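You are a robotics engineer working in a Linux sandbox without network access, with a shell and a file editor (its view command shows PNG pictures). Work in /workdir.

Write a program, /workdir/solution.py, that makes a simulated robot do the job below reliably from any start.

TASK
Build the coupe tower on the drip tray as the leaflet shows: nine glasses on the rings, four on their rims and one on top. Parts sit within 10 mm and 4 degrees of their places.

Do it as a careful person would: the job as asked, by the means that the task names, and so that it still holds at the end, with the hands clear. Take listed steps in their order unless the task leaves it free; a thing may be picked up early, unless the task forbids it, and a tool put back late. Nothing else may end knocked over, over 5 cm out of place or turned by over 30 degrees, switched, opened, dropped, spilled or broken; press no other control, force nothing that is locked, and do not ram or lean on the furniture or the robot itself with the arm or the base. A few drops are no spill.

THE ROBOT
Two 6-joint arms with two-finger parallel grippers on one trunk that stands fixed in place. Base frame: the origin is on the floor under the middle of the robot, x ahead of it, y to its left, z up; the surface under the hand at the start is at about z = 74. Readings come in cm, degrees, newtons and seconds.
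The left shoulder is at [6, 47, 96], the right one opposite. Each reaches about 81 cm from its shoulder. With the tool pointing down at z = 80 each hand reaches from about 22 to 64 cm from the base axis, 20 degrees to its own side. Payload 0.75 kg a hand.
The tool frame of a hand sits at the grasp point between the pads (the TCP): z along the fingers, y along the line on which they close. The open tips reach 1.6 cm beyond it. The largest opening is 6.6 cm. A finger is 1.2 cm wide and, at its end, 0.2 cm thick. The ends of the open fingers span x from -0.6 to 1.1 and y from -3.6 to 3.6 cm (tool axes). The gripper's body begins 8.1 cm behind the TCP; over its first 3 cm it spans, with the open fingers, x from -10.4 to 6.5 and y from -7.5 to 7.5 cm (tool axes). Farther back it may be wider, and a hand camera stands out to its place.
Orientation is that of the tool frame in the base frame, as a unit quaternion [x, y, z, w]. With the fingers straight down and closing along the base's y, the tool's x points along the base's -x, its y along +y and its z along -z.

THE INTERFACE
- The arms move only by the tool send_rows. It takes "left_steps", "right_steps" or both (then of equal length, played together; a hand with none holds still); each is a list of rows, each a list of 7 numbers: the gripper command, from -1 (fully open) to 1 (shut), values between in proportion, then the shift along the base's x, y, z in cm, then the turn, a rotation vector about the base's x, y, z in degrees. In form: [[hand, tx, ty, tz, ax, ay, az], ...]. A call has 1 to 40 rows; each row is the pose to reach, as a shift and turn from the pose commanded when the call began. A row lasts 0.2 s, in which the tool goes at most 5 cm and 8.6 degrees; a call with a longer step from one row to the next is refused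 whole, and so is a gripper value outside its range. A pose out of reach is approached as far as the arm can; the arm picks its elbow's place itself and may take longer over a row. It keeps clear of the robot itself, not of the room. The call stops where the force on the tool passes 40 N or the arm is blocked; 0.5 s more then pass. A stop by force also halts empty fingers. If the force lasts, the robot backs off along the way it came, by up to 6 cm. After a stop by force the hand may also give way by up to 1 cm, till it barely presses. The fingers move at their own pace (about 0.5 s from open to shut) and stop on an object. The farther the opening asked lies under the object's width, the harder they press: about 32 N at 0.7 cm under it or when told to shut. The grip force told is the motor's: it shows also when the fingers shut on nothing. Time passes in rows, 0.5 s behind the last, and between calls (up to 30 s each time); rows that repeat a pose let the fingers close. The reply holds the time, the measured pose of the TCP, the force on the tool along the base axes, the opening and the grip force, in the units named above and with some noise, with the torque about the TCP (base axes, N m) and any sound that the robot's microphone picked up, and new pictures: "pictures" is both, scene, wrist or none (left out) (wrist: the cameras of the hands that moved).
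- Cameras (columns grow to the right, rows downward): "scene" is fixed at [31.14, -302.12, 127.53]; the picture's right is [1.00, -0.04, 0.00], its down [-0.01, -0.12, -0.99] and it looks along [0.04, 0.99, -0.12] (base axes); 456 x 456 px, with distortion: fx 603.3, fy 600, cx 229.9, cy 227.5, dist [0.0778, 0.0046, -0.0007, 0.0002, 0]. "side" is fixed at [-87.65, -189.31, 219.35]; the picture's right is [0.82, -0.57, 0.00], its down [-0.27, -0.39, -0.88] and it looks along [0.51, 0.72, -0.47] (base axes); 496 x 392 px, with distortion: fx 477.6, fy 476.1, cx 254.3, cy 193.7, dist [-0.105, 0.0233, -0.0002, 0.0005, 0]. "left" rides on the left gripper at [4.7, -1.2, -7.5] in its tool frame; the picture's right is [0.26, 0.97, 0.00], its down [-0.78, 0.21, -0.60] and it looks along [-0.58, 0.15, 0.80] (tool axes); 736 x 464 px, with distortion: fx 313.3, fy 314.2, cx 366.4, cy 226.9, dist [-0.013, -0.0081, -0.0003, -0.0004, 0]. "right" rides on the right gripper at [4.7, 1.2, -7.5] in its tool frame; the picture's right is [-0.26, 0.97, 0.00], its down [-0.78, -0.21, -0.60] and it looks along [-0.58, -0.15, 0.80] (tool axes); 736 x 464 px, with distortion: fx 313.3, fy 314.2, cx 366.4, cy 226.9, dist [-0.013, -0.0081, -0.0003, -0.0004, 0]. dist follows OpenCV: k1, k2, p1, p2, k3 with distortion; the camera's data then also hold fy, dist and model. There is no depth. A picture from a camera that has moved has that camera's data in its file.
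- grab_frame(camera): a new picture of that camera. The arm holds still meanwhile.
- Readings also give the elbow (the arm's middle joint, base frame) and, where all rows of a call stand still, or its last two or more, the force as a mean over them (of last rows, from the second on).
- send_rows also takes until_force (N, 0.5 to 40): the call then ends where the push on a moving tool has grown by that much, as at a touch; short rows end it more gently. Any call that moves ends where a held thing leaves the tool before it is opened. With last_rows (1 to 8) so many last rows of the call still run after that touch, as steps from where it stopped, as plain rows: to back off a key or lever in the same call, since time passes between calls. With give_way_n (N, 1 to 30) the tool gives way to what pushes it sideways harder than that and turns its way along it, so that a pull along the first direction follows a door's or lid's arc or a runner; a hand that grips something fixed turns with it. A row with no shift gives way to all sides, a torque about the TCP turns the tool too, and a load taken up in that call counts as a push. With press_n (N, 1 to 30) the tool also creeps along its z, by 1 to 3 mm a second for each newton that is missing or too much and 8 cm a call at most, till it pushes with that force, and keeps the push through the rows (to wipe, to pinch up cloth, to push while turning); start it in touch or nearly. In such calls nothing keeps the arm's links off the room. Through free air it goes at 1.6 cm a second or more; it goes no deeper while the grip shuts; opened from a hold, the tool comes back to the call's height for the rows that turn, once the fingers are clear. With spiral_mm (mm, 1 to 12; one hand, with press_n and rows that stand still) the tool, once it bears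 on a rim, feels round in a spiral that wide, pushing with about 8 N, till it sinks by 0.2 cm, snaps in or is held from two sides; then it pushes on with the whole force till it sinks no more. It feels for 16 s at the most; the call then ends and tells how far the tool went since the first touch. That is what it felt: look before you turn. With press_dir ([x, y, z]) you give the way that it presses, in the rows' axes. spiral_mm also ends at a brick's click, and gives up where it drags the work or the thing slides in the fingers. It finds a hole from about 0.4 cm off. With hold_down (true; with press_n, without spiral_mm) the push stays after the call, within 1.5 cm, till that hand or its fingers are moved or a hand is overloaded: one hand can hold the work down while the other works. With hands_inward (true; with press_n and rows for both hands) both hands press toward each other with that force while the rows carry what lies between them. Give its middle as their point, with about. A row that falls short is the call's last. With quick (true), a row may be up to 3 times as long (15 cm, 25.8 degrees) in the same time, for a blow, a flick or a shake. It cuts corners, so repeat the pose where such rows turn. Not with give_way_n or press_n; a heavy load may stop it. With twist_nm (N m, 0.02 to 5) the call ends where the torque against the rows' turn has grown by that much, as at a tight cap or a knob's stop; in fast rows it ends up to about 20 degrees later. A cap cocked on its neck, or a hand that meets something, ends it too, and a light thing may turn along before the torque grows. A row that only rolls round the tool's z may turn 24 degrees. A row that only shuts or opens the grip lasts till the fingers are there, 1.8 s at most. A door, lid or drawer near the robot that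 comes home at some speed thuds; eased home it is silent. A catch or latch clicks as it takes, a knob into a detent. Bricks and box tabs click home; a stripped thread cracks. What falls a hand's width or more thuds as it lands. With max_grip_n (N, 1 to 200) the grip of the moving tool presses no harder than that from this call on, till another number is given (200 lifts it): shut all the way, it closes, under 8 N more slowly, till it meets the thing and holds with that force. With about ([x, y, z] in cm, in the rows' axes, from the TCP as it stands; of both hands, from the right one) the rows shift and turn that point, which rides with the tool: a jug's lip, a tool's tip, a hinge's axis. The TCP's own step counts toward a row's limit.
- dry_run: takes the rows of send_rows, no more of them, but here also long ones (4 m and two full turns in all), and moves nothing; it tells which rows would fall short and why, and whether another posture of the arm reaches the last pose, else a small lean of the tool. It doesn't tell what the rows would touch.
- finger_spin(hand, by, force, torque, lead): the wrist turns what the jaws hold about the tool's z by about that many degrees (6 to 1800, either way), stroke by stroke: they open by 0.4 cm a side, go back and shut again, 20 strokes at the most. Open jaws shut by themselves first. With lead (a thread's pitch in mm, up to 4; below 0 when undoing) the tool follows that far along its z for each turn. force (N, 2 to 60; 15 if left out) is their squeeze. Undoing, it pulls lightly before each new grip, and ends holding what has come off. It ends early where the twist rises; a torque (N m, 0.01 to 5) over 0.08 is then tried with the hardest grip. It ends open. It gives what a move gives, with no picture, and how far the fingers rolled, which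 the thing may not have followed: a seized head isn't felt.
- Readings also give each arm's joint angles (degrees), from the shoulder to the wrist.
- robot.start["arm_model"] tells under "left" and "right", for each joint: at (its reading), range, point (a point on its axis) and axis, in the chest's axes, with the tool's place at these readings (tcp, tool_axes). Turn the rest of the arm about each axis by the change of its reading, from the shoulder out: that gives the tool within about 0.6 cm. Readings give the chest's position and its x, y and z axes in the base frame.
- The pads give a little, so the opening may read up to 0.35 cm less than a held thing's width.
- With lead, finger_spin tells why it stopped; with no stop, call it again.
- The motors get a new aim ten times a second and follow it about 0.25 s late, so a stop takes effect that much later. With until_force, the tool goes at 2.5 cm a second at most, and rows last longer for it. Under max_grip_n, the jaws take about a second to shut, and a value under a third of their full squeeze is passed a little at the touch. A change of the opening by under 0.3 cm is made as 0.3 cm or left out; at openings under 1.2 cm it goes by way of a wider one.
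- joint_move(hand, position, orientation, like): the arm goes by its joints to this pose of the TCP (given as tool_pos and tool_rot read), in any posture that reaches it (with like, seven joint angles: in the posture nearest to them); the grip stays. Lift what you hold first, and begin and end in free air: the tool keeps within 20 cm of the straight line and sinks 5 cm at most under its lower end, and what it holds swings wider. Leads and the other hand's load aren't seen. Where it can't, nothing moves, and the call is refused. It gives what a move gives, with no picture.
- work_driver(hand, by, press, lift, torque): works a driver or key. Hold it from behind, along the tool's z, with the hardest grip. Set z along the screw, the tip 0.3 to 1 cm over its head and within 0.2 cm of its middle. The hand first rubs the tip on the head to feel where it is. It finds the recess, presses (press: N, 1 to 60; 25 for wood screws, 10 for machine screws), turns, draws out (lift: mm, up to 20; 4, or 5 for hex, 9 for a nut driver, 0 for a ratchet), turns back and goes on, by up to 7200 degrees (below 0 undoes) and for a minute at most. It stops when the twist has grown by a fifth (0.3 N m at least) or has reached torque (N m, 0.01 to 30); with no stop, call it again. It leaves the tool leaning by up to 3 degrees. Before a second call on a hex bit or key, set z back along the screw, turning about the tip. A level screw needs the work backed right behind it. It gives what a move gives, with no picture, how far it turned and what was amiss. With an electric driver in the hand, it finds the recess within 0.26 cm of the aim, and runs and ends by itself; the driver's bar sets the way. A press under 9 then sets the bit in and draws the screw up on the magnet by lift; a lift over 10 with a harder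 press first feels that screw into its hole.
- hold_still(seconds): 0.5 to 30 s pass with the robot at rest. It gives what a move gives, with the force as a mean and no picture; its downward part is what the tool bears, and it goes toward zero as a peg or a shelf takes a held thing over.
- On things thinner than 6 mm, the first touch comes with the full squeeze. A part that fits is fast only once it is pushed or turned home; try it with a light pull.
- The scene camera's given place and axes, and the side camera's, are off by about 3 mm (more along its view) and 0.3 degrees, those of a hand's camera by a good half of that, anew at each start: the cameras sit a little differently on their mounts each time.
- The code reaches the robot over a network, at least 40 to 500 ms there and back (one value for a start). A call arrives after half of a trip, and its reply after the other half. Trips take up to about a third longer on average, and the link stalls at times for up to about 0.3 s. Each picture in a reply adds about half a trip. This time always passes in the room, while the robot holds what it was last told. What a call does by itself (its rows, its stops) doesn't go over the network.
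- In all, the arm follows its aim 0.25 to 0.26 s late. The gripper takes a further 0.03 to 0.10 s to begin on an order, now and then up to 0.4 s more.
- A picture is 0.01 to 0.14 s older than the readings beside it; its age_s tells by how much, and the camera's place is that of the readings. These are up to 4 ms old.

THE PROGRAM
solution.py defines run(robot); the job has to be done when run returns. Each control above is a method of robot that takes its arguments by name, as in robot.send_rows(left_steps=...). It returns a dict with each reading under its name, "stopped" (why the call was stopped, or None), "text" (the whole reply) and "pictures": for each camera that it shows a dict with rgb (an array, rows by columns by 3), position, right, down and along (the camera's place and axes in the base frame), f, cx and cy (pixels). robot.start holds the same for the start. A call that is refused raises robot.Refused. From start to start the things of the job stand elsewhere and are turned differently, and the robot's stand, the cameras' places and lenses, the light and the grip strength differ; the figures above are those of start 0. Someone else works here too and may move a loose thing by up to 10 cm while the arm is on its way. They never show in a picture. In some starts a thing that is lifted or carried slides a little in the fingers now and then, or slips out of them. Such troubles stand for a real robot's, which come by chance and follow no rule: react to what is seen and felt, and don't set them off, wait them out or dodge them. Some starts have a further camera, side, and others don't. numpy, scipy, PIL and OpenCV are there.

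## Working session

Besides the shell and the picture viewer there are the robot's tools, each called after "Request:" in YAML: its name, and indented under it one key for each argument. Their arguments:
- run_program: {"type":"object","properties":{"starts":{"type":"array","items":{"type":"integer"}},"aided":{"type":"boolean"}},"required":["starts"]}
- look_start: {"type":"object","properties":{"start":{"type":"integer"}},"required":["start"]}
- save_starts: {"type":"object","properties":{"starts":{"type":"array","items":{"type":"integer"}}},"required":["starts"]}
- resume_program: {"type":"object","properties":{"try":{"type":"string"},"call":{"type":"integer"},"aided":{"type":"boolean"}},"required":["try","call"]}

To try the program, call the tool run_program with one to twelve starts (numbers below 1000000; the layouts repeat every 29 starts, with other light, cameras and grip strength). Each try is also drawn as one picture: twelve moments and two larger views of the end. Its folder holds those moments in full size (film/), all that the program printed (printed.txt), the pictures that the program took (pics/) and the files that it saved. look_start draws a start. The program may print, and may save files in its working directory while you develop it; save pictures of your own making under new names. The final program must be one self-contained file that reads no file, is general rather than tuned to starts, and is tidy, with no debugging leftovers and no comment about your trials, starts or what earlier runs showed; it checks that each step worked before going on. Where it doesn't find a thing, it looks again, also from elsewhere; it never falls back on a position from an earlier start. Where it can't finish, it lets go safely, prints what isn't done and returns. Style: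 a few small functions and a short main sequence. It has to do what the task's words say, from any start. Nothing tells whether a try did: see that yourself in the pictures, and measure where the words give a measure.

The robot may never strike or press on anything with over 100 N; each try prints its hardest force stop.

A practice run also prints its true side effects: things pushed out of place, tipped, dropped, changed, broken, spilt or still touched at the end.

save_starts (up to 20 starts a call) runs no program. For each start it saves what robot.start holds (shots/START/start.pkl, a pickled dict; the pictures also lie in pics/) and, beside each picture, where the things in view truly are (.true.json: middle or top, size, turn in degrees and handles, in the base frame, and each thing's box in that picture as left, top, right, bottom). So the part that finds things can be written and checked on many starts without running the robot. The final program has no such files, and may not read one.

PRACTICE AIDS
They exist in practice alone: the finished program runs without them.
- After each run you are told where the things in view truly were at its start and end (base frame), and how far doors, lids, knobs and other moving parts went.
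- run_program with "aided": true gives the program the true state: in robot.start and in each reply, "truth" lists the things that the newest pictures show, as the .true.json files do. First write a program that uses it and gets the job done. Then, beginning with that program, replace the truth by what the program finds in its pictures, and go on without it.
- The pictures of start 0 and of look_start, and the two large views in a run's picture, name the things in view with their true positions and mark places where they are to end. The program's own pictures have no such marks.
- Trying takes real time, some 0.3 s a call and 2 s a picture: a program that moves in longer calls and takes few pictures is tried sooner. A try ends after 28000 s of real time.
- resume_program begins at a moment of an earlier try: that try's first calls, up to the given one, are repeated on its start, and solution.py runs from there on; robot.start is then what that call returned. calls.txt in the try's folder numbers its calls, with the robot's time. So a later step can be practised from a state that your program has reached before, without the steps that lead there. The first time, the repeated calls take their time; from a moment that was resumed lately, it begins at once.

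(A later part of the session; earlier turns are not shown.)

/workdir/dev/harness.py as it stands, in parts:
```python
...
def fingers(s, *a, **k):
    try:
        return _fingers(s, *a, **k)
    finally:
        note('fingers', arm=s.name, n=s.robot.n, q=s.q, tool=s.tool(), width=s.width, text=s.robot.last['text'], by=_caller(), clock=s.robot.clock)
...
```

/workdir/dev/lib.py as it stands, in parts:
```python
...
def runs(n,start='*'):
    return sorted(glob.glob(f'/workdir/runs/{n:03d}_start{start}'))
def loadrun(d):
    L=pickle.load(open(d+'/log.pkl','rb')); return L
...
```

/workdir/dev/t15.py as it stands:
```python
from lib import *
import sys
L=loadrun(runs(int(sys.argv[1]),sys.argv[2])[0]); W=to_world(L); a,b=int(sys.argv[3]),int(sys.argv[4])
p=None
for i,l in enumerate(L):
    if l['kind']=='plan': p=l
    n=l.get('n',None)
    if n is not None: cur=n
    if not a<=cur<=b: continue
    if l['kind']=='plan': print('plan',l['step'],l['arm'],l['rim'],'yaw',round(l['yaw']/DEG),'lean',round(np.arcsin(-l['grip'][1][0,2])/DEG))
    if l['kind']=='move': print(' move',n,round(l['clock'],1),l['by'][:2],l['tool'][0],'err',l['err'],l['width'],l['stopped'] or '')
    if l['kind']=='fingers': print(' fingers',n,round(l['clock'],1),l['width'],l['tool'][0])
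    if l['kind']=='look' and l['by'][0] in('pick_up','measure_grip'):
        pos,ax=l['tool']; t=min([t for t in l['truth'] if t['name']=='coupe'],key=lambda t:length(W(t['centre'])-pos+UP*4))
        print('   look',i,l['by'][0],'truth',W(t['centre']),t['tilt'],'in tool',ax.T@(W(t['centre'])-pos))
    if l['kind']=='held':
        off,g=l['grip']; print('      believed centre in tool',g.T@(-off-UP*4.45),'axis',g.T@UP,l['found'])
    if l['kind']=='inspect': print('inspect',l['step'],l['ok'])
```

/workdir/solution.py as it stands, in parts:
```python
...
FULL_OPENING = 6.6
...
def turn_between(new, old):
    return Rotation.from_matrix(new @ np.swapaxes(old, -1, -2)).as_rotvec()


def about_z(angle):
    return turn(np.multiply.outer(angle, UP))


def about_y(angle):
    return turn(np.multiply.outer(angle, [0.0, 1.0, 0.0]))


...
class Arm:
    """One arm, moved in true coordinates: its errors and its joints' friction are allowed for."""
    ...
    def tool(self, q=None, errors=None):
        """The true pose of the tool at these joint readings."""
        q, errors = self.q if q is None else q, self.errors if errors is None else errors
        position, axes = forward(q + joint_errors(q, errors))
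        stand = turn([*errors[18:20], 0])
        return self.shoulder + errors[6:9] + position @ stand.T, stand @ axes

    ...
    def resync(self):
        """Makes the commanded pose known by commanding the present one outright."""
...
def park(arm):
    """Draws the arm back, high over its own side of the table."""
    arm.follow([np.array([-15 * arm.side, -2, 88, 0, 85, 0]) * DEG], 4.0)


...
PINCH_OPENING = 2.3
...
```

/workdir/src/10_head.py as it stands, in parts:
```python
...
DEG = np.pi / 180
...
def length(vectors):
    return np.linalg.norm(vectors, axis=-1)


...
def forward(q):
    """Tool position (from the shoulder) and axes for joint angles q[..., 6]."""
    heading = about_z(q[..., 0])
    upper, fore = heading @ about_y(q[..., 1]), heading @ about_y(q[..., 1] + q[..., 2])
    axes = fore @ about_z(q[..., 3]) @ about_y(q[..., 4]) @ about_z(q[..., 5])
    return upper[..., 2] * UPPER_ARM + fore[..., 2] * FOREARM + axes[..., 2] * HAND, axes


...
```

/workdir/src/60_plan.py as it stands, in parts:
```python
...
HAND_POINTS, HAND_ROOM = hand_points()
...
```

View /workdir/runs/013_start9/film.png

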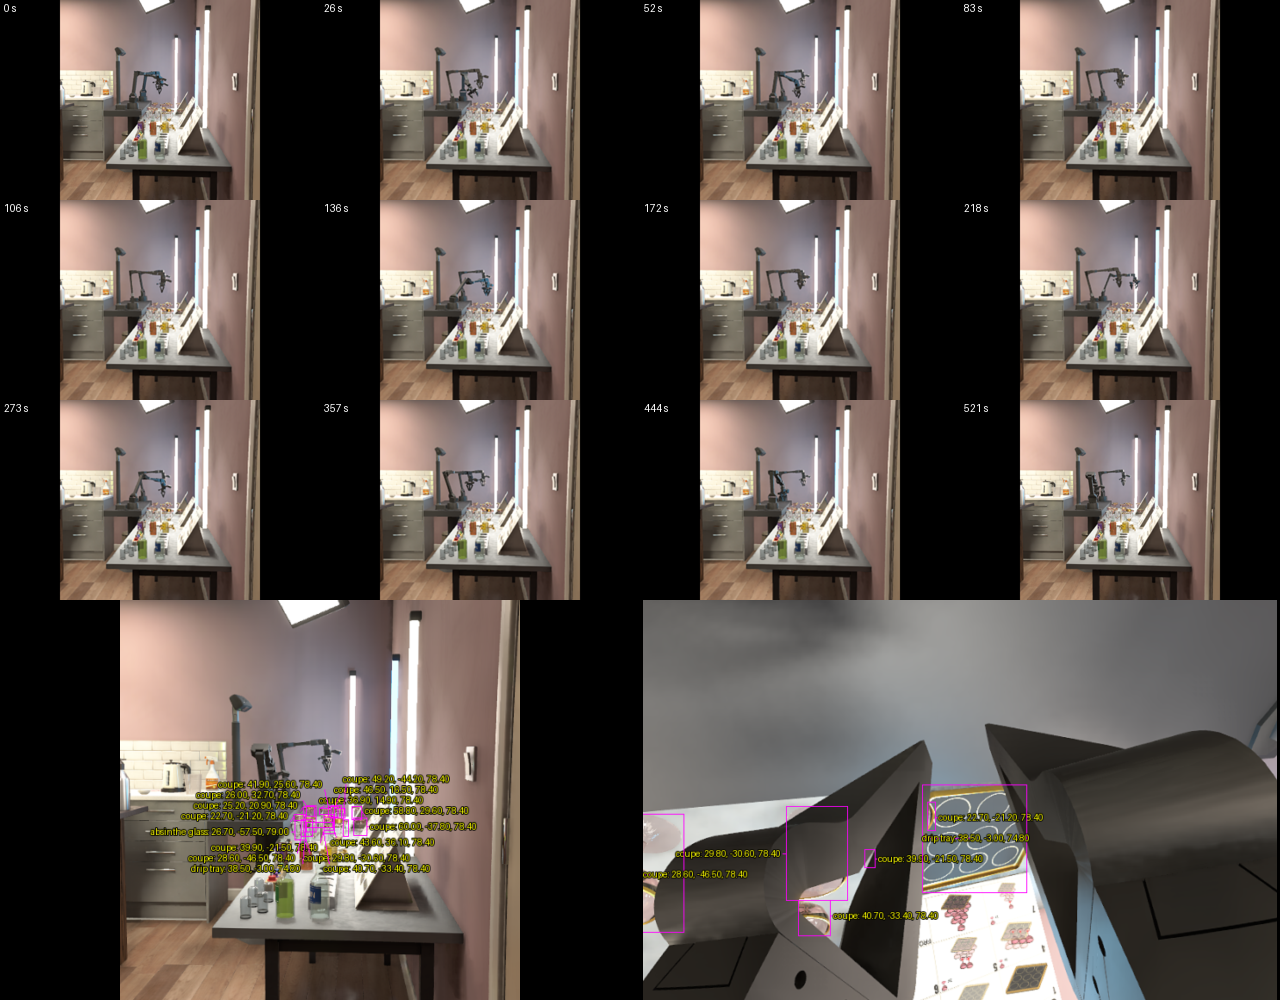

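```bash
cd /workdir/dev; python3 - <<'EOF'
from lib import *
import re,collections
C=collections.Counter(); D=[]; P=[]
for r in(10,11,13):
  for d in runs(r):
    L=loadrun(d)
    for l in L:
        if l['kind'] in('move','fingers'):
            for line in l['text'].split('\n'):
                if not re.match(r'(clock|left_|right_|chest|(left|right) joints allow)',line):
                    C[re.sub(r'[\d.]+','N',line)[:150]]+=1
                    if not d.endswith('start9') and 'heard' not in line: print(d[-12:],l['n'],l['by'],line[:170])
        if l['kind']=='move' and not d.endswith('start9') and not l['stopped']:
            D.append([*((l['command']-l['q'])/DEG),length(l['err'])]); P.append(l['play'][:,0]/DEG)
            if length(l['err'])>2: print('big',d[-12:],l['n'],l['by'],l['err'])
print(C); D=np.array(D); print(np.percentile(abs(D),[50,99,99.9,100],axis=0)); print(np.percentile(np.abs(P),[50,99,100],axis=0))
L=loadrun(runs(13,'9')[0]); l=[l for l in L if l['kind']=='move' and l['n']==90][0]
p,a=forward(l['q']); p=p+[6,-47,96]; H=p+HAND_POINTS@a.T; i=np.argsort(H[:,0])[:8]; print(np.c_[H[i],HAND_POINTS[i]])
EOF
```

```text
big /010_start22 29 ['calibrate', 'prepare', 'run'] [ 0.21  0.14 -2.28]
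big s/011_start5 440 ['line', 'carry', 'bring'] [ 0.17  0.05 -3.21]
/013_start20 265 ['line', 'pick_up', 'bring'] left hand out of reach, approached as far as the arm can: row 2 (row 2: the arm would meet the robot's body; short by 0.4 cm and 0.0 degrees)
/013_start20 266 ['line', 'pick_up', 'bring'] left hand out of reach, approached as far as the arm can: row 1 (row 1: the arm would meet the robot's body; short by 0.4 cm and 0.0 degrees)
big /013_start27 32 ['calibrate', '<genexpr>', 'prepare'] [ 0.38 -0.13 -2.05]
Counter({"right hand out of reach, approached as far as the arm can: row N (row N: the arm would meet the robot's body; short by N cm and N degrees)": 18, 'right hand out of reach, approached as far as the arm can: row N (row N: the arm is stretched; short by N cm and N degrees)': 12, 'stops so far: N': 11, "left hand out of reach, approached as far as the arm can: row N (row N: the arm would meet the robot's body; short by N cm and N degrees)": 2, 'stopped in row N (left hand): the arm was blocked (hand on the other arm); the commanded pose is now the measured one': 1, 'left hand out of reach, approached as far as the arm can: row N (row N: the arm would meet the other arm; short by N cm and N degrees)': 1})
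[[0.14 0.55 0.48 0.16 0.26 0.18 0.21]
 [0.58 3.32 1.89 0.76 1.77 0.86 1.14]
 [0.88 3.69 3.11 1.28 3.19 1.48 1.7 ]
 [1.1  4.51 5.49 1.75 3.98 2.22 3.22]]
[[0.07 1.27 0.37 0.12 0.16 0.13]
 [0.47 2.11 1.42 0.64 1.36 0.71]
 [1.13 2.98 5.41 1.47 4.12 2.  ]]
[[  9.29 -17.34 108.27   4.     3.5  -24.  ]
 [  9.54 -16.02  91.89   3.     7.5   -8.1 ]
 [ 10.17 -17.91 103.38   4.     3.5  -19.  ]
 [ 11.05 -18.49  98.49   4.     3.5  -14.  ]
 [ 11.5  -17.48  92.42   3.     5.    -8.1 ]
 [ 11.55 -21.87  92.94   6.5    2.3   -8.1 ]
 [ 12.49 -21.05  91.68   5.3    2.3   -6.8 ]
 [ 12.98 -17.77  89.14   2.4    4.35  -4.6 ]]
```

```bash
cd /workdir; cat > dev/e7.py <<'EOF'

def _run(robot):
    arm = Arm(robot, 'right'); other = Arm(robot, 'left')
    for a in (arm, other):
        a.resync(); p, ax = a.tool(); a.line(np.maximum(p, [-999, -999, 102]), ax, 3.0); park(a)
    arm.fingers(PINCH_OPENING)
    out = []
    def blocked(a, pos, axes):
        p0, a0 = forward(a.command); p0 = p0 + a.shoulder
        mid = np.array([32, pos[1], pos[2]])
        rows = [[1 - 2 * a.opening / FULL_OPENING, *(p - p0), *(turn_between(axes, a0) / DEG)] for p in (mid, pos)]
        return robot.dry_run(**{a.name + '_steps': rows})['text']
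    print(blocked(arm, np.array([10, -20, 84.]), about_y(np.pi)))
    for a in (arm, other):
      for y in ((-5, -20, -32) if a is arm else (20,)):
        for z in (80, 84, 88, 92, 96, 100):
            line = []
            for yaw in (0, 90, -90):
                axes = about_z(yaw * DEG) @ about_y(np.pi)
                lo, hi = 4, 30
                for _ in range(6):
                    m = (lo + hi) / 2
                    if 'body' in blocked(a, np.array([m, y, z * 1.]), axes): lo = m
                    else: hi = m
                line.append(round(hi, 1))
            print(a.name, y, z, line)
EOF
cat src/*.py dev/harness.py dev/e7.py > solution.py
```

```text
(no output)
```

Request:
run_program:
  starts: [9]
  aided: true

```text
start 9: the program ran to its end; ended at 50 s after 441 calls; force stops 0; side effects: none; picture: runs/014_start9/film.png
truly, at the start (base frame, cm): coupe middle [25.2, 20.9, 78.4], turned 80.0 degrees; coupe middle [36.9, 14.9, 78.4], turned 86.0 degrees; coupe middle [46.5, 16.5, 78.4], turned 90.0 degrees; coupe middle [26.0, 32.7, 78.4], turned 99.0 degrees; coupe middle [41.9, 25.6, 78.4], turned 90.0 degrees; coupe middle [58.8, 29.6, 78.4], turned 111.0 degrees; coupe middle [43.6, 36.1, 78.4], turned 112.0 degrees; coupe middle [22.7, -21.2, 78.4], turned 85.0 degrees; coupe middle [39.9, -21.5, 78.4], turned 89.0 degrees; coupe middle [60.0, -37.8, 78.4], turned 113.0 degrees; coupe middle [29.8, -30.6, 78.4], turned 87.0 degrees; coupe middle [40.7, -33.4, 78.4], turned 97.0 degrees; coupe middle [49.2, -44.2, 78.4], turned 82.0 degrees; coupe middle [28.6, -46.5, 78.4], turned 56.0 degrees; drip tray middle [38.5, -3.0, 74.8], turned -90.0 degrees; tower leaflet middle [64.1, -6.4, 87.3], turned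 -94.0 degrees
truly, at the end (base frame, cm): coupe middle [25.2, 20.9, 78.4], turned 80.0 degrees; coupe middle [36.9, 14.9, 78.4], turned 86.0 degrees; coupe middle [46.5, 16.5, 78.4], turned 90.0 degrees; coupe middle [26.0, 32.7, 78.4], turned 99.0 degrees; coupe middle [41.9, 25.6, 78.4], turned 90.0 degrees; coupe middle [58.8, 29.6, 78.4], turned 111.0 degrees; coupe middle [43.6, 36.1, 78.4], turned 112.0 degrees; coupe middle [22.7, -21.2, 78.4], turned 85.0 degrees; coupe middle [39.9, -21.5, 78.4], turned 89.0 degrees; coupe middle [60.0, -37.8, 78.4], turned 113.0 degrees; coupe middle [29.8, -30.6, 78.4], turned 87.0 degrees; coupe middle [40.7, -33.4, 78.4], turned 97.0 degrees; coupe middle [49.2, -44.2, 78.4], turned 82.0 degrees; coupe middle [28.6, -46.5, 78.4], turned 56.0 degrees; absinthe glass middle [36.2, -57.5, 79.0], turned 90.0 degrees; absinthe glass middle [26.7, -57.5, 79.0], turned 90.0 degrees
right hand would fall short: row 2 (row 2: the arm would meet the robot's body; short by 8.9 cm and 0.0 degrees; no clear posture reaches the last pose from here)
right -5 80 [19.4, 21.5, 21.5]
right -5 84 [18.6, 19.4, 19.4]
right -5 88 [4.4, 4.4, 4.4]
right -5 92 [4.4, 4.4, 4.4]
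right -5 96 [4.4, 4.4, 4.4]
right -5 100 [4.4, 4.4, 4.4]
right -20 80 [19.4, 21.5, 21.5]
right -20 84 [18.6, 19.4, 19.4]
right -20 88 [4.4, 4.4, 4.4]
right -20 92 [4.4, 4.4, 4.4]
right -20 96 [4.4, 4.4, 4.4]
right -20 100 [4.4, 4.4, 4.4]
right -32 80 [19.4, 21.5, 21.5]
right -32 84 [18.6, 19.4, 19.4]
right -32 88 [4.4, 4.4, 4.4]
right -32 92 [4.4, 4.4, 4.4]
right -32 96 [4.4, 4.4, 4.4]
right -32 100 [4.4, 4.4, 4.4]
left 20 80 [19.4, 23.1, 23.5]
left 20 84 [18.6, 21.9, 21.5]
left 20 88 [4.4, 4.4, 4.4]
left 20 92 [4.4, 4.4, 4.4]
left 20 96 [4.4, 4.4, 4.4]
left 20 100 [4.4, 4.4, 4.4]
```

```bash
cd /workdir/dev; python3 - <<'EOF'
from lib import *
for r in(10,11,13):
  for d in runs(r):
    if d.endswith('start9'): continue
    L=loadrun(d); M=[l for l in L if l['kind']=='move']
    P=np.array([l['play'][:,0]/DEG for l in M]); i=np.abs(P[:,[2,4]]).max(1).argmax()
    fin=[length(l['err']) for l,n in zip(L,L[1:]+L[:1]) if l['kind']=='move' and l['by'][1]=='pick_up' and n['kind']=='look' and length(l['path'][0]-l['q0'])<0.05]
    low=[l['err'] for j,l in enumerate(L) if l['kind']=='move' and l['by'][1]=='lower' and any(k['kind']=='fingers' for k in L[j+1:j+4])]
    print(d[-12:],np.abs(P).max(0),M[i]['n'],M[i]['by'][:2],'pick err max',round(max(fin),2),'lower err xy',length(np.array(low)[:,:2]).max().round(2),'z',np.array(low)[:,2].min().round(2),np.array(low)[:,2].max().round(2))
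EOF
python3 t15.py 13 20 258 275 | cut -c1-200
```

```text
s/010_start0 [0.48 2.24 1.4  0.77 0.71 0.87] 290 ['carry', 'bring'] pick err max 0.49 lower err xy 0.16 z 0.02 0.19
/010_start11 [0.8  2.85 2.46 0.73 1.48 0.79] 209 ['line', 'pick_up'] pick err max 1.35 lower err xy 0.21 z 0.01 0.14
/010_start22 [0.28 2.   1.38 0.78 0.92 0.89] 527 ['line', 'lower'] pick err max 0.33 lower err xy 0.15 z 0.02 0.25
s/010_start6 [0.58 2.22 1.73 0.73 0.88 0.96] 171 ['look_at', 'inspect'] pick err max 0.26 lower err xy 0.15 z -0.0 0.25
s/011_start1 [0.47 2.18 1.74 0.68 0.97 0.77] 449 ['look_at', 'survey'] pick err max 0.29 lower err xy 0.17 z 0.07 0.24
/011_start12 [0.56 2.24 1.4  0.69 1.04 0.87] 342 ['line', 'lower'] pick err max 0.35 lower err xy 0.26 z -0.06 0.22
s/011_start2 [0.69 2.64 1.39 0.66 1.01 0.73] 225 ['line', 'lower'] pick err max 0.29 lower err xy 0.3 z 0.05 0.35
/011_start23 [0.33 2.14 1.37 0.45 0.57 0.63] 535 ['look_at', 'inspect'] pick err max 0.23 lower err xy 0.19 z 0.07 0.35
/011_start25 [0.95 2.27 1.5  0.38 1.11 0.91] 503 ['line', 'lower'] pick err max 0.21 lower err xy 0.24 z 0.01 0.3
/011_start35 [0.61 2.13 1.45 0.94 0.92 0.89] 260 ['line', 'lower'] pick err max 0.37 lower err xy 0.24 z -0.0 0.34
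s/011_start4 [0.4  2.25 2.17 0.52 1.16 0.76] 135 ['look_at', 'survey'] pick err max 0.26 lower err xy 0.21 z -0.0 0.17
/011_start40 [0.66 2.09 1.78 0.58 0.97 0.64] 192 ['line', 'lower'] pick err max 0.38 lower err xy 0.14 z 0.06 0.25
s/011_start5 [1.13 2.71 2.72 0.87 1.25 1.3 ] 243 ['line', 'pick_up'] pick err max 0.34 lower err xy 0.26 z -0.0 0.26
/011_start51 [0.6  2.42 1.87 0.61 1.15 0.82] 346 ['line', 'pick_up'] pick err max 0.25 lower err xy 0.26 z -0.03 0.17
s/011_start7 [0.61 1.97 1.25 0.86 0.68 1.09] 191 ['carry', 'bring'] pick err max 0.28 lower err xy 0.17 z -0.01 0.24
s/011_start8 [0.53 1.92 1.07 0.72 0.95 0.88] 519 ['look_at', 'inspect'] pick err max 0.56 lower err xy 0.28 z -0.04 0.32
/013_start13 [0.64 1.98 1.52 0.48 0.63 0.79] 454 ['line', 'lower'] pick err max 0.17 lower err xy 0.17 z -0.01 0.2
/013_start14 [0.48 2.04 1.46 0.6  0.76 0.7 ] 241 ['park', 'inspect'] pick err max 0.2 lower err xy 0.21 z -0.01 0.29
/013_start15 [0.75 2.5  2.35 0.8  1.29 0.96] 536 ['line', 'pick_up'] pick err max 0.67 lower err xy 0.19 z -0.05 0.27
/013_start16 [0.33 2.11 1.28 1.25 0.83 1.3 ] 342 ['park', 'inspect'] pick err max 0.25 lower err xy 0.15 z 0.03 0.22
/013_start17 [0.47 2.15 2.07 0.56 0.83 0.77] 309 ['park', 'inspect'] pick err max 0.2 lower err xy 0.18 z -0.12 0.18
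/013_start18 [0.63 1.84 1.22 1.09 0.54 1.51] 427 ['line', 'lower'] pick err max 0.2 lower err xy 0.27 z 0.0 0.18
/013_start20 [0.81 2.98 5.41 1.47 4.12 2.  ] 457 ['park', 'inspect'] pick err max 0.36 lower err xy 0.26 z 0.02 0.41
/013_start21 [0.55 2.02 1.02 0.71 0.73 0.77] 61 ['look_at', 'survey'] pick err max 0.24 lower err xy 0.3 z 0.06 0.24
/013_start24 [0.55 2.39 2.31 0.8  1.01 1.04] 359 ['park', 'inspect'] pick err max 0.18 lower err xy 0.2 z 0.02 0.21
/013_start26 [0.47 2.03 1.67 0.46 1.03 0.65] 454 ['park', 'inspect'] pick err max 0.2 lower err xy 0.2 z 0.06 0.22
/013_start27 [0.61 2.31 1.85 0.71 1.14 0.83] 525 ['line', 'lower'] pick err max 0.39 lower err xy 0.16 z 0.06 0.23
 move 258 325.7 ['pick_up', 'bring'] [18.21 20.41 96.27] err [ 0.02 -0.01 -0.41] 2.34 
 move 259 327.1 ['line', 'pick_up'] [18.17 20.45 91.67] err [-0.03  0.03 -0.05] 2.34 
   look 298 pick_up truth [22.67 23.71 78.4 ] 0 in tool [ 0.09  2.11 14.26]
 move 261 328.8 ['line', 'pick_up'] [19.24 20.97 86.94] err [ 0.08 -0.02  0.02] 2.34 
   look 300 pick_up truth [22.67 23.71 78.4 ] 0 in tool [0.27 2.16 9.36]
 move 263 330.3 ['line', 'pick_up'] [19.44 21.32 85.12] err [-0.09  0.02 -0.01] 2.34 
   look 302 pick_up truth [22.67 23.71 78.4 ] 0 in tool [0.13 2.29 7.52]
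 move 265 331.5 ['line', 'pick_up'] [19.7  21.4  84.18] err [-0.12 -0.1   0.5 ] 2.34 
 move 266 332.3 ['line', 'pick_up'] [19.69 21.45 84.08] err [-0.27 -0.15  1.08] 2.34 
   look 305 pick_up truth [22.67 23.71 78.4 ] 0 in tool [0.12 2.26 6.42]
 fingers 268 334.0 0.36 [19.83 21.53 84.07]
 move 269 335.6 ['line', 'carry'] [19.96 21.17 87.07] err [ 0.13 -0.36  1.01] 0.36 
   look 308 measure_grip truth [22.87 23.5  81.5 ] 1 in tool [0.31 2.22 6.33]
      believed centre in tool [0.49 1.95 6.07] axis [-0.01  0.26 -0.97] True
 move 271 337.7 ['line', 'carry'] [20.16 20.97 95.66] err [ 0.11 -0.42 -0.  ] 0.36 
   look 311 measure_grip truth [23.07 23.5  90.1 ] 1 in tool [0.42 2.19 6.43]
      believed centre in tool [0.49 1.95 6.09] axis [-0.01  0.26 -0.96] True
 move 273 341.2 ['carry', 'bring'] [34.07  3.57 86.52] err [-0.07  0.39 -0.75] 0.36 
   look 314 measure_grip truth [37.21  5.83 81.  ] 2 in tool [0.45 2.2  6.39]
      believed centre in tool [0.48 1.93 6.11] axis [-0.01  0.26 -0.96] True
 move 275 342.6 ['line', 'lower'] [34.61  2.71 85.43] err [-0.07  0.09 -0.06] 0.36 
```

```bash
cd /workdir; ls src dev; wc -l src/*.py
```

```text
dev:
a1.py
a2.py
a3.py
a4.py
a5.py
a6.py
a7.py
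base.py
base2.py
build.sh
cam.py
e1.py
e2.py
e3.py
e4.py
e5.py
e6.py
e7.py
harness.py
kin.py
lay_a.png
lay_b.png
layouts.py
lib.py
mock.py
plot.py
poses4.pkl
ringfit.py
t0.py
t1.py
t10.py
t11.py
t12.py
t13.py
t14.py
t15.py
t16.py
t17.py
t2.py
t3.py
t4.py
t5.py
t6.py
t7.py
t8.py
t9.py
v.png
v2.png

src:
10_head.py
20_view.py
30_rims.py
40_arm.py
50_survey.py
60_plan.py
70_build.py
   95 src/10_head.py
  162 src/20_view.py
   71 src/30_rims.py
  152 src/40_arm.py
   60 src/50_survey.py
  153 src/60_plan.py
  190 src/70_build.py
  883 total
```

```bash
cd /workdir; cat src/10_head.py src/20_view.py src/30_rims.py
```

```text
"""Builds the coupe tower on the drip tray in the leaflet's order.

Each arm first calibrates itself on the tray's rings. The coupes are found by their gold rims,
pinched by the wall of the bowl, measured in the hand, set down and looked at again.
Lengths are in cm and angles in radians unless a name or comment says otherwise.
"""
from contextlib import suppress
from itertools import product

import cv2
import numpy as np
from scipy import ndimage
from scipy.optimize import least_squares
from scipy.spatial.transform import Rotation

UP = np.array([0.0, 0.0, 1.0])
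DEG = np.pi / 180

# The tray and the coupes.
TABLE_Z = 74.0
MAT_Z = TABLE_Z + 0.45
RING_PITCH, RING_RADIUS = 7.7, 3.1
HEIGHT, BOWL_RADIUS = 8.9, 3.7
BAND_RADIUS, BAND_DROP = 3.58, 0.16        # middle line of the gold band
BAND_CUT = np.array([[3.46, -0.12], [3.5, -0.035], [3.58, 0], [3.66, -0.035], [3.7, -0.12], [3.63, -0.36], [3.5, -0.2]])
WALL_RADIUS, WALL_SLOPE = 3.38, 14 * DEG    # the bowl's wall as it lies between the pads

# The arms.
UPPER_ARM, FOREARM, HAND = 30.594, 30.0, 20.0
FULL_OPENING = 6.6


class Trouble(Exception):
    """A step did not work."""


# ---------------------------------------------------------------- geometry

def turn(vector):
    vector = np.array(vector, float)
    return Rotation.from_rotvec(vector.reshape(-1, 3)).as_matrix().reshape(*vector.shape, 3)


def turn_between(new, old):
    return Rotation.from_matrix(new @ np.swapaxes(old, -1, -2)).as_rotvec()


def about_z(angle):
    return turn(np.multiply.outer(angle, UP))


def about_y(angle):
    return turn(np.multiply.outer(angle, [0.0, 1.0, 0.0]))


def length(vectors):
    return np.linalg.norm(vectors, axis=-1)


def unit(vectors):
    return vectors / (length(vectors)[..., None] + 1e-12)


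def apply(matrices, vectors):
    return np.einsum('...ij,...j->...i', matrices, vectors)


def forward(q):
    """Tool position (from the shoulder) and axes for joint angles q[..., 6]."""
    heading = about_z(q[..., 0])
    upper, fore = heading @ about_y(q[..., 1]), heading @ about_y(q[..., 1] + q[..., 2])
    axes = fore @ about_z(q[..., 3]) @ about_y(q[..., 4]) @ about_z(q[..., 5])
    return upper[..., 2] * UPPER_ARM + fore[..., 2] * FOREARM + axes[..., 2] * HAND, axes


def inverse(position, axes, least_elbow=0.0):
    """Joint angles, elbow up and wrist bent down; out of reach, the arm stretches toward the pose."""
    wrist = position - axes[..., 2] * HAND
    heading = np.arctan2(wrist[..., 1], wrist[..., 0])
    cosine = (length(wrist) ** 2 - UPPER_ARM ** 2 - FOREARM ** 2) / (2 * UPPER_ARM * FOREARM)
    elbow = np.arccos(np.clip(cosine, -1, np.cos(least_elbow)))
    pitch = (np.arctan2(length(wrist[..., :2]), wrist[..., 2])
             - np.arctan2(FOREARM * np.sin(elbow), UPPER_ARM + FOREARM * np.cos(elbow)))
    rest = np.swapaxes(about_z(heading) @ about_y(pitch + elbow), -1, -2) @ axes
    return np.stack([heading, pitch, elbow, np.arctan2(rest[..., 1, 2], rest[..., 0, 2]),
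                     np.arccos(np.clip(rest[..., 2, 2], -1, 1)),
                     np.arctan2(rest[..., 2, 1], -rest[..., 2, 0])], -1)


def joint_margin(q):
    """How far a posture is from joint limits, a straight elbow and a straight wrist."""
    low = np.array([-120, -70, 18, -125, 14, -168]) * DEG
    high = np.array([120, 78, 150, 125, 118, 168]) * DEG
    return np.minimum(q - low, high - q).min(-1)


# ---------------------------------------------------------------- pictures

# One finger as cuts across it (tool frame, pad at y = 0): z, least and greatest x, thickness.
FINGER_CUTS = [(1.8, -0.4, 0.72, 0.3), (-3.0, -1.6, 1.85, 2.0), (-3.6, -1.8, 2.2, 3.0),
               (-4.6, -1.9, 2.4, 3.2), (-6.6, -1.7, 1.8, 3.2)]
FINGER = np.array([[[x, y, z] for x in (low, high) for y in (0, thick)] for z, low, high, thick in FINGER_CUTS])


def gold_and_glint(rgb):
    """How yellow each pixel is, and how much it is a thin streak of the picture's brightest light."""
    green, blue = np.moveaxis(rgb[..., 1:], -1, 0) / np.percentile(rgb[..., 1], 99.95)
    yellow = np.log((green + 0.04) / (blue + 0.04))
    bright = np.clip((green - 0.7) / 0.25, 0, 1)
    return (np.tanh((yellow - np.median(yellow[:200])) / 0.35),
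            cv2.morphologyEx(bright, cv2.MORPH_TOPHAT, np.ones((9, 9))))


class View:
    """A hand camera's picture, with the calibrated pose from which it was taken."""

    def __init__(self, picture, q, camera, tool, opening):
        self.q, self.tool = q, tool
        self.position, self.axes = camera
        self.focal = np.array([picture['f'], picture.get('fy', picture['f'])])
        self.middle = np.array([picture['cx'], picture['cy']])
        self.lens = picture.get('dist', np.zeros(5))
        rgb = cv2.GaussianBlur(np.asarray(picture['rgb'], np.float32), (0, 0), 0.7)
        self.grey = rgb.mean(2)
        self.gold, self.glint = gold_and_glint(rgb)
        self.free = np.zeros(self.grey.shape, np.float32)
        self.free[2:-2, 2:-2] = 1
        for side in (1, -1):
            cuts = self.pixels(tool[0] + ((FINGER + [0, opening / 2, 0]) * [1, side, 1]) @ tool[1].T)
            for pair in zip(cuts, cuts[1:]):
                cv2.fillConvexPoly(self.free, cv2.convexHull(np.vstack(pair).astype(np.int32)), 0)

    def pixels(self, points):
        local = (points - self.position) @ self.axes
        x, y = np.moveaxis(local[..., :2] / np.maximum(local[..., 2:], 0.05), -1, 0)
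        k1, k2, p1, p2, k3 = self.lens
        r2 = np.minimum(x * x + y * y, 2.5)
        gain = 1 + r2 * (k1 + r2 * (k2 + r2 * k3))
        flat = np.stack([x * gain + 2 * p1 * x * y + p2 * r2 + 2 * p2 * np.minimum(x * x, r2),
                         y * gain + 2 * p2 * x * y + p1 * r2 + 2 * p1 * np.minimum(y * y, r2)], -1)
        return np.clip(flat, -30, 30) * self.focal + self.middle

    def normals(self, points, along):
        return unit(self.pixels(points + 0.01 * along) - self.pixels(points))[:, ::-1] * [1, -1]

    def read(self, image, pixels):
        return ndimage.map_coordinates(image, [pixels[..., 1], pixels[..., 0]], order=1)

    def sees(self, pixels):
        return self.read(self.free, pixels) > 0.99

    def plan(self, image, corner, size, cell):
        """The picture laid out on a level plane (rows along x), and where that is in view."""
        grid = np.moveaxis(np.mgrid[:size[0], :size[1], :1][..., 0], 0, -1)
        pixels = self.pixels(corner + grid * cell)
        return self.read(image, pixels), self.sees(pixels)


def circle(count):
    angles = np.arange(count) * 2 * np.pi / count
    return np.stack([np.cos(angles), np.sin(angles), 0 * angles], -1)


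def ridges(image, narrow, wide):
    return cv2.GaussianBlur(image, (0, 0), narrow) - cv2.GaussianBlur(image, (0, 0), wide)


def trace_line(view, image, points, along, half_width, reach):
    """Looks across a predicted curve for a bright line that is half_width pixels wide a side.

    Returns the line's pixels, the curve's normals, the line's contrast and which points are in view.
    """
    pixels, normals = view.pixels(points), view.normals(points, along)
    shifts = np.arange(-reach, reach + 0.01, 0.5)

    def at(across):
        return pixels[:, None] + normals[:, None] * (shifts + across[:, None])[..., None]

    inner, outer = np.maximum(half_width - 1.2, 0), half_width + 1.8
    steps = np.array([view.read(image, at(s * inner)) - view.read(image, at(s * outer)) for s in (1, -1)])
    free = view.sees(at(outer)) & view.sees(at(-outer))
    score = np.where(free, steps.mean(0), 0)
    rows, best = np.arange(len(points)), np.clip(score.argmax(1), 1, len(shifts) - 2)
    before, peak, after = (score[rows, best + k] for k in (-1, 0, 1))
    found = shifts[best] + 0.25 * (after - before) / np.maximum(2 * peak - before - after, 1e-6)
    is_peak = (peak >= np.maximum(before, after)) & free[rows, best - 1] & free[rows, best + 1]
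    contrast = np.where(is_peak, steps.min(0)[rows, best], 0)
    return pixels + normals * np.clip(found, -reach, reach)[:, None], normals, contrast, free[:, len(shifts) // 2]


def fit_curve(view, shape, pixels, normals, start, mean, spread, tolerance):
    """Robust fit of shape(parameters) to traced pixels under a Gaussian prior.

    Returns the parameters, each pixel's miss and the information that the pixels give.
    """
    def misses(x):
        return ((view.pixels(shape(x)) - pixels) * normals).sum(1)

    x = np.array(start, float)
    for _ in range(5):
        miss = misses(x)
        slopes = np.stack([(misses(x + 1e-4 * e) - miss) / 1e-4 for e in np.eye(len(x))], 1)
        weights = 1 / (tolerance ** 2 + miss ** 2) ** 2 * tolerance ** 2
        information = slopes.T @ (slopes * weights[:, None])
        x -= np.linalg.solve(information + np.diag(spread ** -2.0),
                             slopes.T @ (weights * miss) + (x - mean) / spread ** 2)
    return x, misses(x), information


# ---------------------------------------------------------------- the tray

RING_MIDDLES = np.array([[i, j, 0.0] for i in (-1, 0, 1) for j in (-1, 0, 1)]) * RING_PITCH


def search_tray(view, around, span):
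    """The likeliest place and turn of the nine rings within span of a point."""
    cell, half = 0.2, 60
    size = int(2 * span / cell) + 2 * half + 1
    corner = np.array([*(around[:2] - span - half * cell), MAT_Z])
    plan, seen = view.plan(view.grey, corner, (size, size), cell)
    lines = np.clip(ridges(np.log(plan + 15), 0.8, 2.5), -0.1, 0.1) * ndimage.binary_erosion(seen, iterations=4)
    lines = cv2.GaussianBlur(lines.astype(np.float32), (0, 0), 1.0)
    rings = (RING_MIDDLES[:, None] + RING_RADIUS * circle(100)).reshape(-1, 3)
    best = (-np.inf, None)
    for yaw in np.arange(-45, 45, 2.5) * DEG:
        for scale in (0.94, 0.97, 1.0, 1.03, 1.06):
            cells = np.rint(rings @ about_z(yaw).T * scale / cell).astype(int) + half + 20
            pattern = np.zeros((2 * half + 41,) * 2, np.float32)
            pattern[cells[:, 0], cells[:, 1]] = 1
            score = cv2.filter2D(lines, -1, pattern / pattern.sum(), borderType=cv2.BORDER_CONSTANT)[half:-half, half:-half]
            if score.max() > best[0]:
                where = np.array([*np.unravel_index(score.argmax(), score.shape), -half]) + half
                best = (score.max(), (corner + where * cell, about_z(yaw), scale))
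    return best[1]


def fit_tray(view, middle, axes, scale=1.0, reaches=(9, 6, 4, 2.5, 2)):
    """The tray's pose as this view has it: middle, axes, information and each ring's traced share."""
    count = 48
    outward = np.tile(circle(count), (9, 1))
    rings = np.repeat(RING_MIDDLES, count, 0) + RING_RADIUS * outward
    middle = view.position + (middle - view.position) / scale
    image, x = np.log(view.grey + 15), np.zeros(6)
    spread = np.array([2, 2, 2, 0.06, 0.06, 0.1])

    def placed(x, points):
        return middle + x[:3] + points @ (turn(x[3:]) @ axes).T

    for reach in reaches:
        pixels, normals, contrast, _ = trace_line(view, image, placed(x, rings), np.cross(UP, outward) @ axes.T,
                                                  np.full(len(rings), 1.2), reach)
        good = contrast > 0.12
        x, miss, information = fit_curve(view, lambda x: placed(x, rings[good]), pixels[good], normals[good],
                                         x, 0, spread, max(0.4, reach / 4))
    good[good] = np.abs(miss) < 0.7
    return middle + x[:3], turn(x[3:]) @ axes, information, good.reshape(9, count).mean(1)


# ---------------------------------------------------------------- the coupes' rims

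# How far a rim may be from where it is thought to be: shifts along its own axes, tilts about the first two.
STANDING = np.array([1, 1, 0.4, 0.5 * DEG, 0.5 * DEG])
LOOSE = np.array([1, 1, 1, 5 * DEG, 5 * DEG])
SLID = np.array([1.2, 0.4, 1.2, 5 * DEG, 14 * DEG])
HELD_FAST = np.array([0.15, 0.1, 0.15, 0.8 * DEG, 0.8 * DEG])


class Rim:
    """A rim as fitted in one view: its middle, its axes, and how much of it was seen."""

    def __init__(self, middle, axes, in_view, traced):
        self.middle, self.axes, self.in_view, self.traced = middle, axes, in_view, traced
        self.found = in_view > 0.35 and traced > 0.5 * in_view
        self.tilt = np.arccos(min(axes[2, 2], 1))


def fit_rim(view, middle, axes=np.eye(3), spread=STANDING, start=np.zeros(5), reaches=(7, 4, 3, 2)):
    """Fits the gold band near a pose, looking first as many pixels aside as the first reach."""
    outward, x = circle(120), start
    cuts = outward[:, None] * BAND_CUT[:, :1] + UP * BAND_CUT[:, 1:]
    along, rows = np.cross(UP, outward) @ axes.T, np.arange(len(cuts))
    image = np.minimum(view.gold + view.glint, 1)
    slop = max(0.7, 0.055 * view.focal[0] / length(middle - view.position))

    def posed(x, points):
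        return middle + (x[:3] + points @ turn([*x[3:], 0]).T) @ axes.T

    for reach in reaches:
        across = (view.pixels(posed(x, cuts)) * view.normals(posed(x, cuts[:, 2]), along)[:, None]).sum(2)
        band = (cuts[rows, across.argmin(1)] + cuts[rows, across.argmax(1)]) / 2
        pixels, normals, contrast, free = trace_line(view, image, posed(x, band), along,
                                                     np.minimum(np.ptp(across, axis=1) / 2, 12), reach)
        good = contrast > 0.1
        x, miss, _ = fit_curve(view, lambda x: posed(x, band[good]), pixels[good], normals[good],
                               x, 0, 0.3 * spread, max(slop, reach / 3))
    return Rim(middle + axes @ x[:3], axes @ turn([*x[3:], 0]), free.mean(), (np.abs(miss) < 1.7 * slop).sum() / len(band))


def best_rim(view, middle, axes=np.eye(3), spread=STANDING):
    """Tries poses all over the spread and fits the rim from the likeliest of them."""
    band = circle(48) * BAND_RADIUS - UP * BAND_DROP
    image = np.clip(ridges(np.minimum(view.gold + view.glint, 1), 2.5, 12), -0.25, 0.25) * view.free
    chance, poses = np.random.default_rng(0), np.zeros((1, 5))
    for width in (0.6, 0.2, 0.07):
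        poses = np.repeat(poses, 3000 // len(poses), 0)
        poses += chance.normal(size=poses.shape) * spread * width
        tilted = band @ np.swapaxes(turn(np.c_[poses[:, 3:], 0 * poses[:, 0]]), 1, 2)
        scores = view.read(image, view.pixels(middle + (poses[:, None, :3] + tilted) @ axes.T)).mean(1)
        poses = poses[np.argsort(0.002 * ((poses / spread) ** 2).sum(1) - scores)[:30]]
    return max((fit_rim(view, middle, axes, spread, start) for start in (np.zeros(5), poses[0])), key=lambda rim: rim.traced)


def search_rims(view, z, span=30):
    """All upright rims at height z within span of the spot under the camera."""
    cell = 0.15
    size = int(2 * span / cell)
    corner = np.array([*(view.position[:2] - span), z - BAND_DROP])
    plan, seen = view.plan(view.gold, corner, (size, size), cell)
    seen = ndimage.binary_erosion(seen, iterations=2).astype(np.float32)
    lines = np.clip(ridges(plan.astype(np.float32), 0.8, 3.0), -0.12, 0.12) * seen
    pattern = np.zeros((61, 61), np.float32)
    pattern[tuple(np.rint(circle(300)[:, :2] * BAND_RADIUS / cell + 30).astype(int).T)] = 1
    total, share = (cv2.filter2D(image, -1, pattern / pattern.sum(), borderType=cv2.BORDER_CONSTANT) for image in (lines, seen))
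    score = cv2.GaussianBlur(total / np.maximum(share, 0.5), (0, 0), 1.0)
    peaks = np.argwhere((score == ndimage.maximum_filter(score, 21)) & (score > 0.025))
    rims = [fit_rim(view, np.array([*(corner[:2] + peak * cell), z]), spread=STANDING * [1, 1, 2, 1, 1], reaches=(5, 3, 2))
            for peak in peaks]
    return [rim for rim in rims if rim.found and rim.traced > 0.6 * rim.in_view and abs(rim.middle[2] - z) < 0.9]
```

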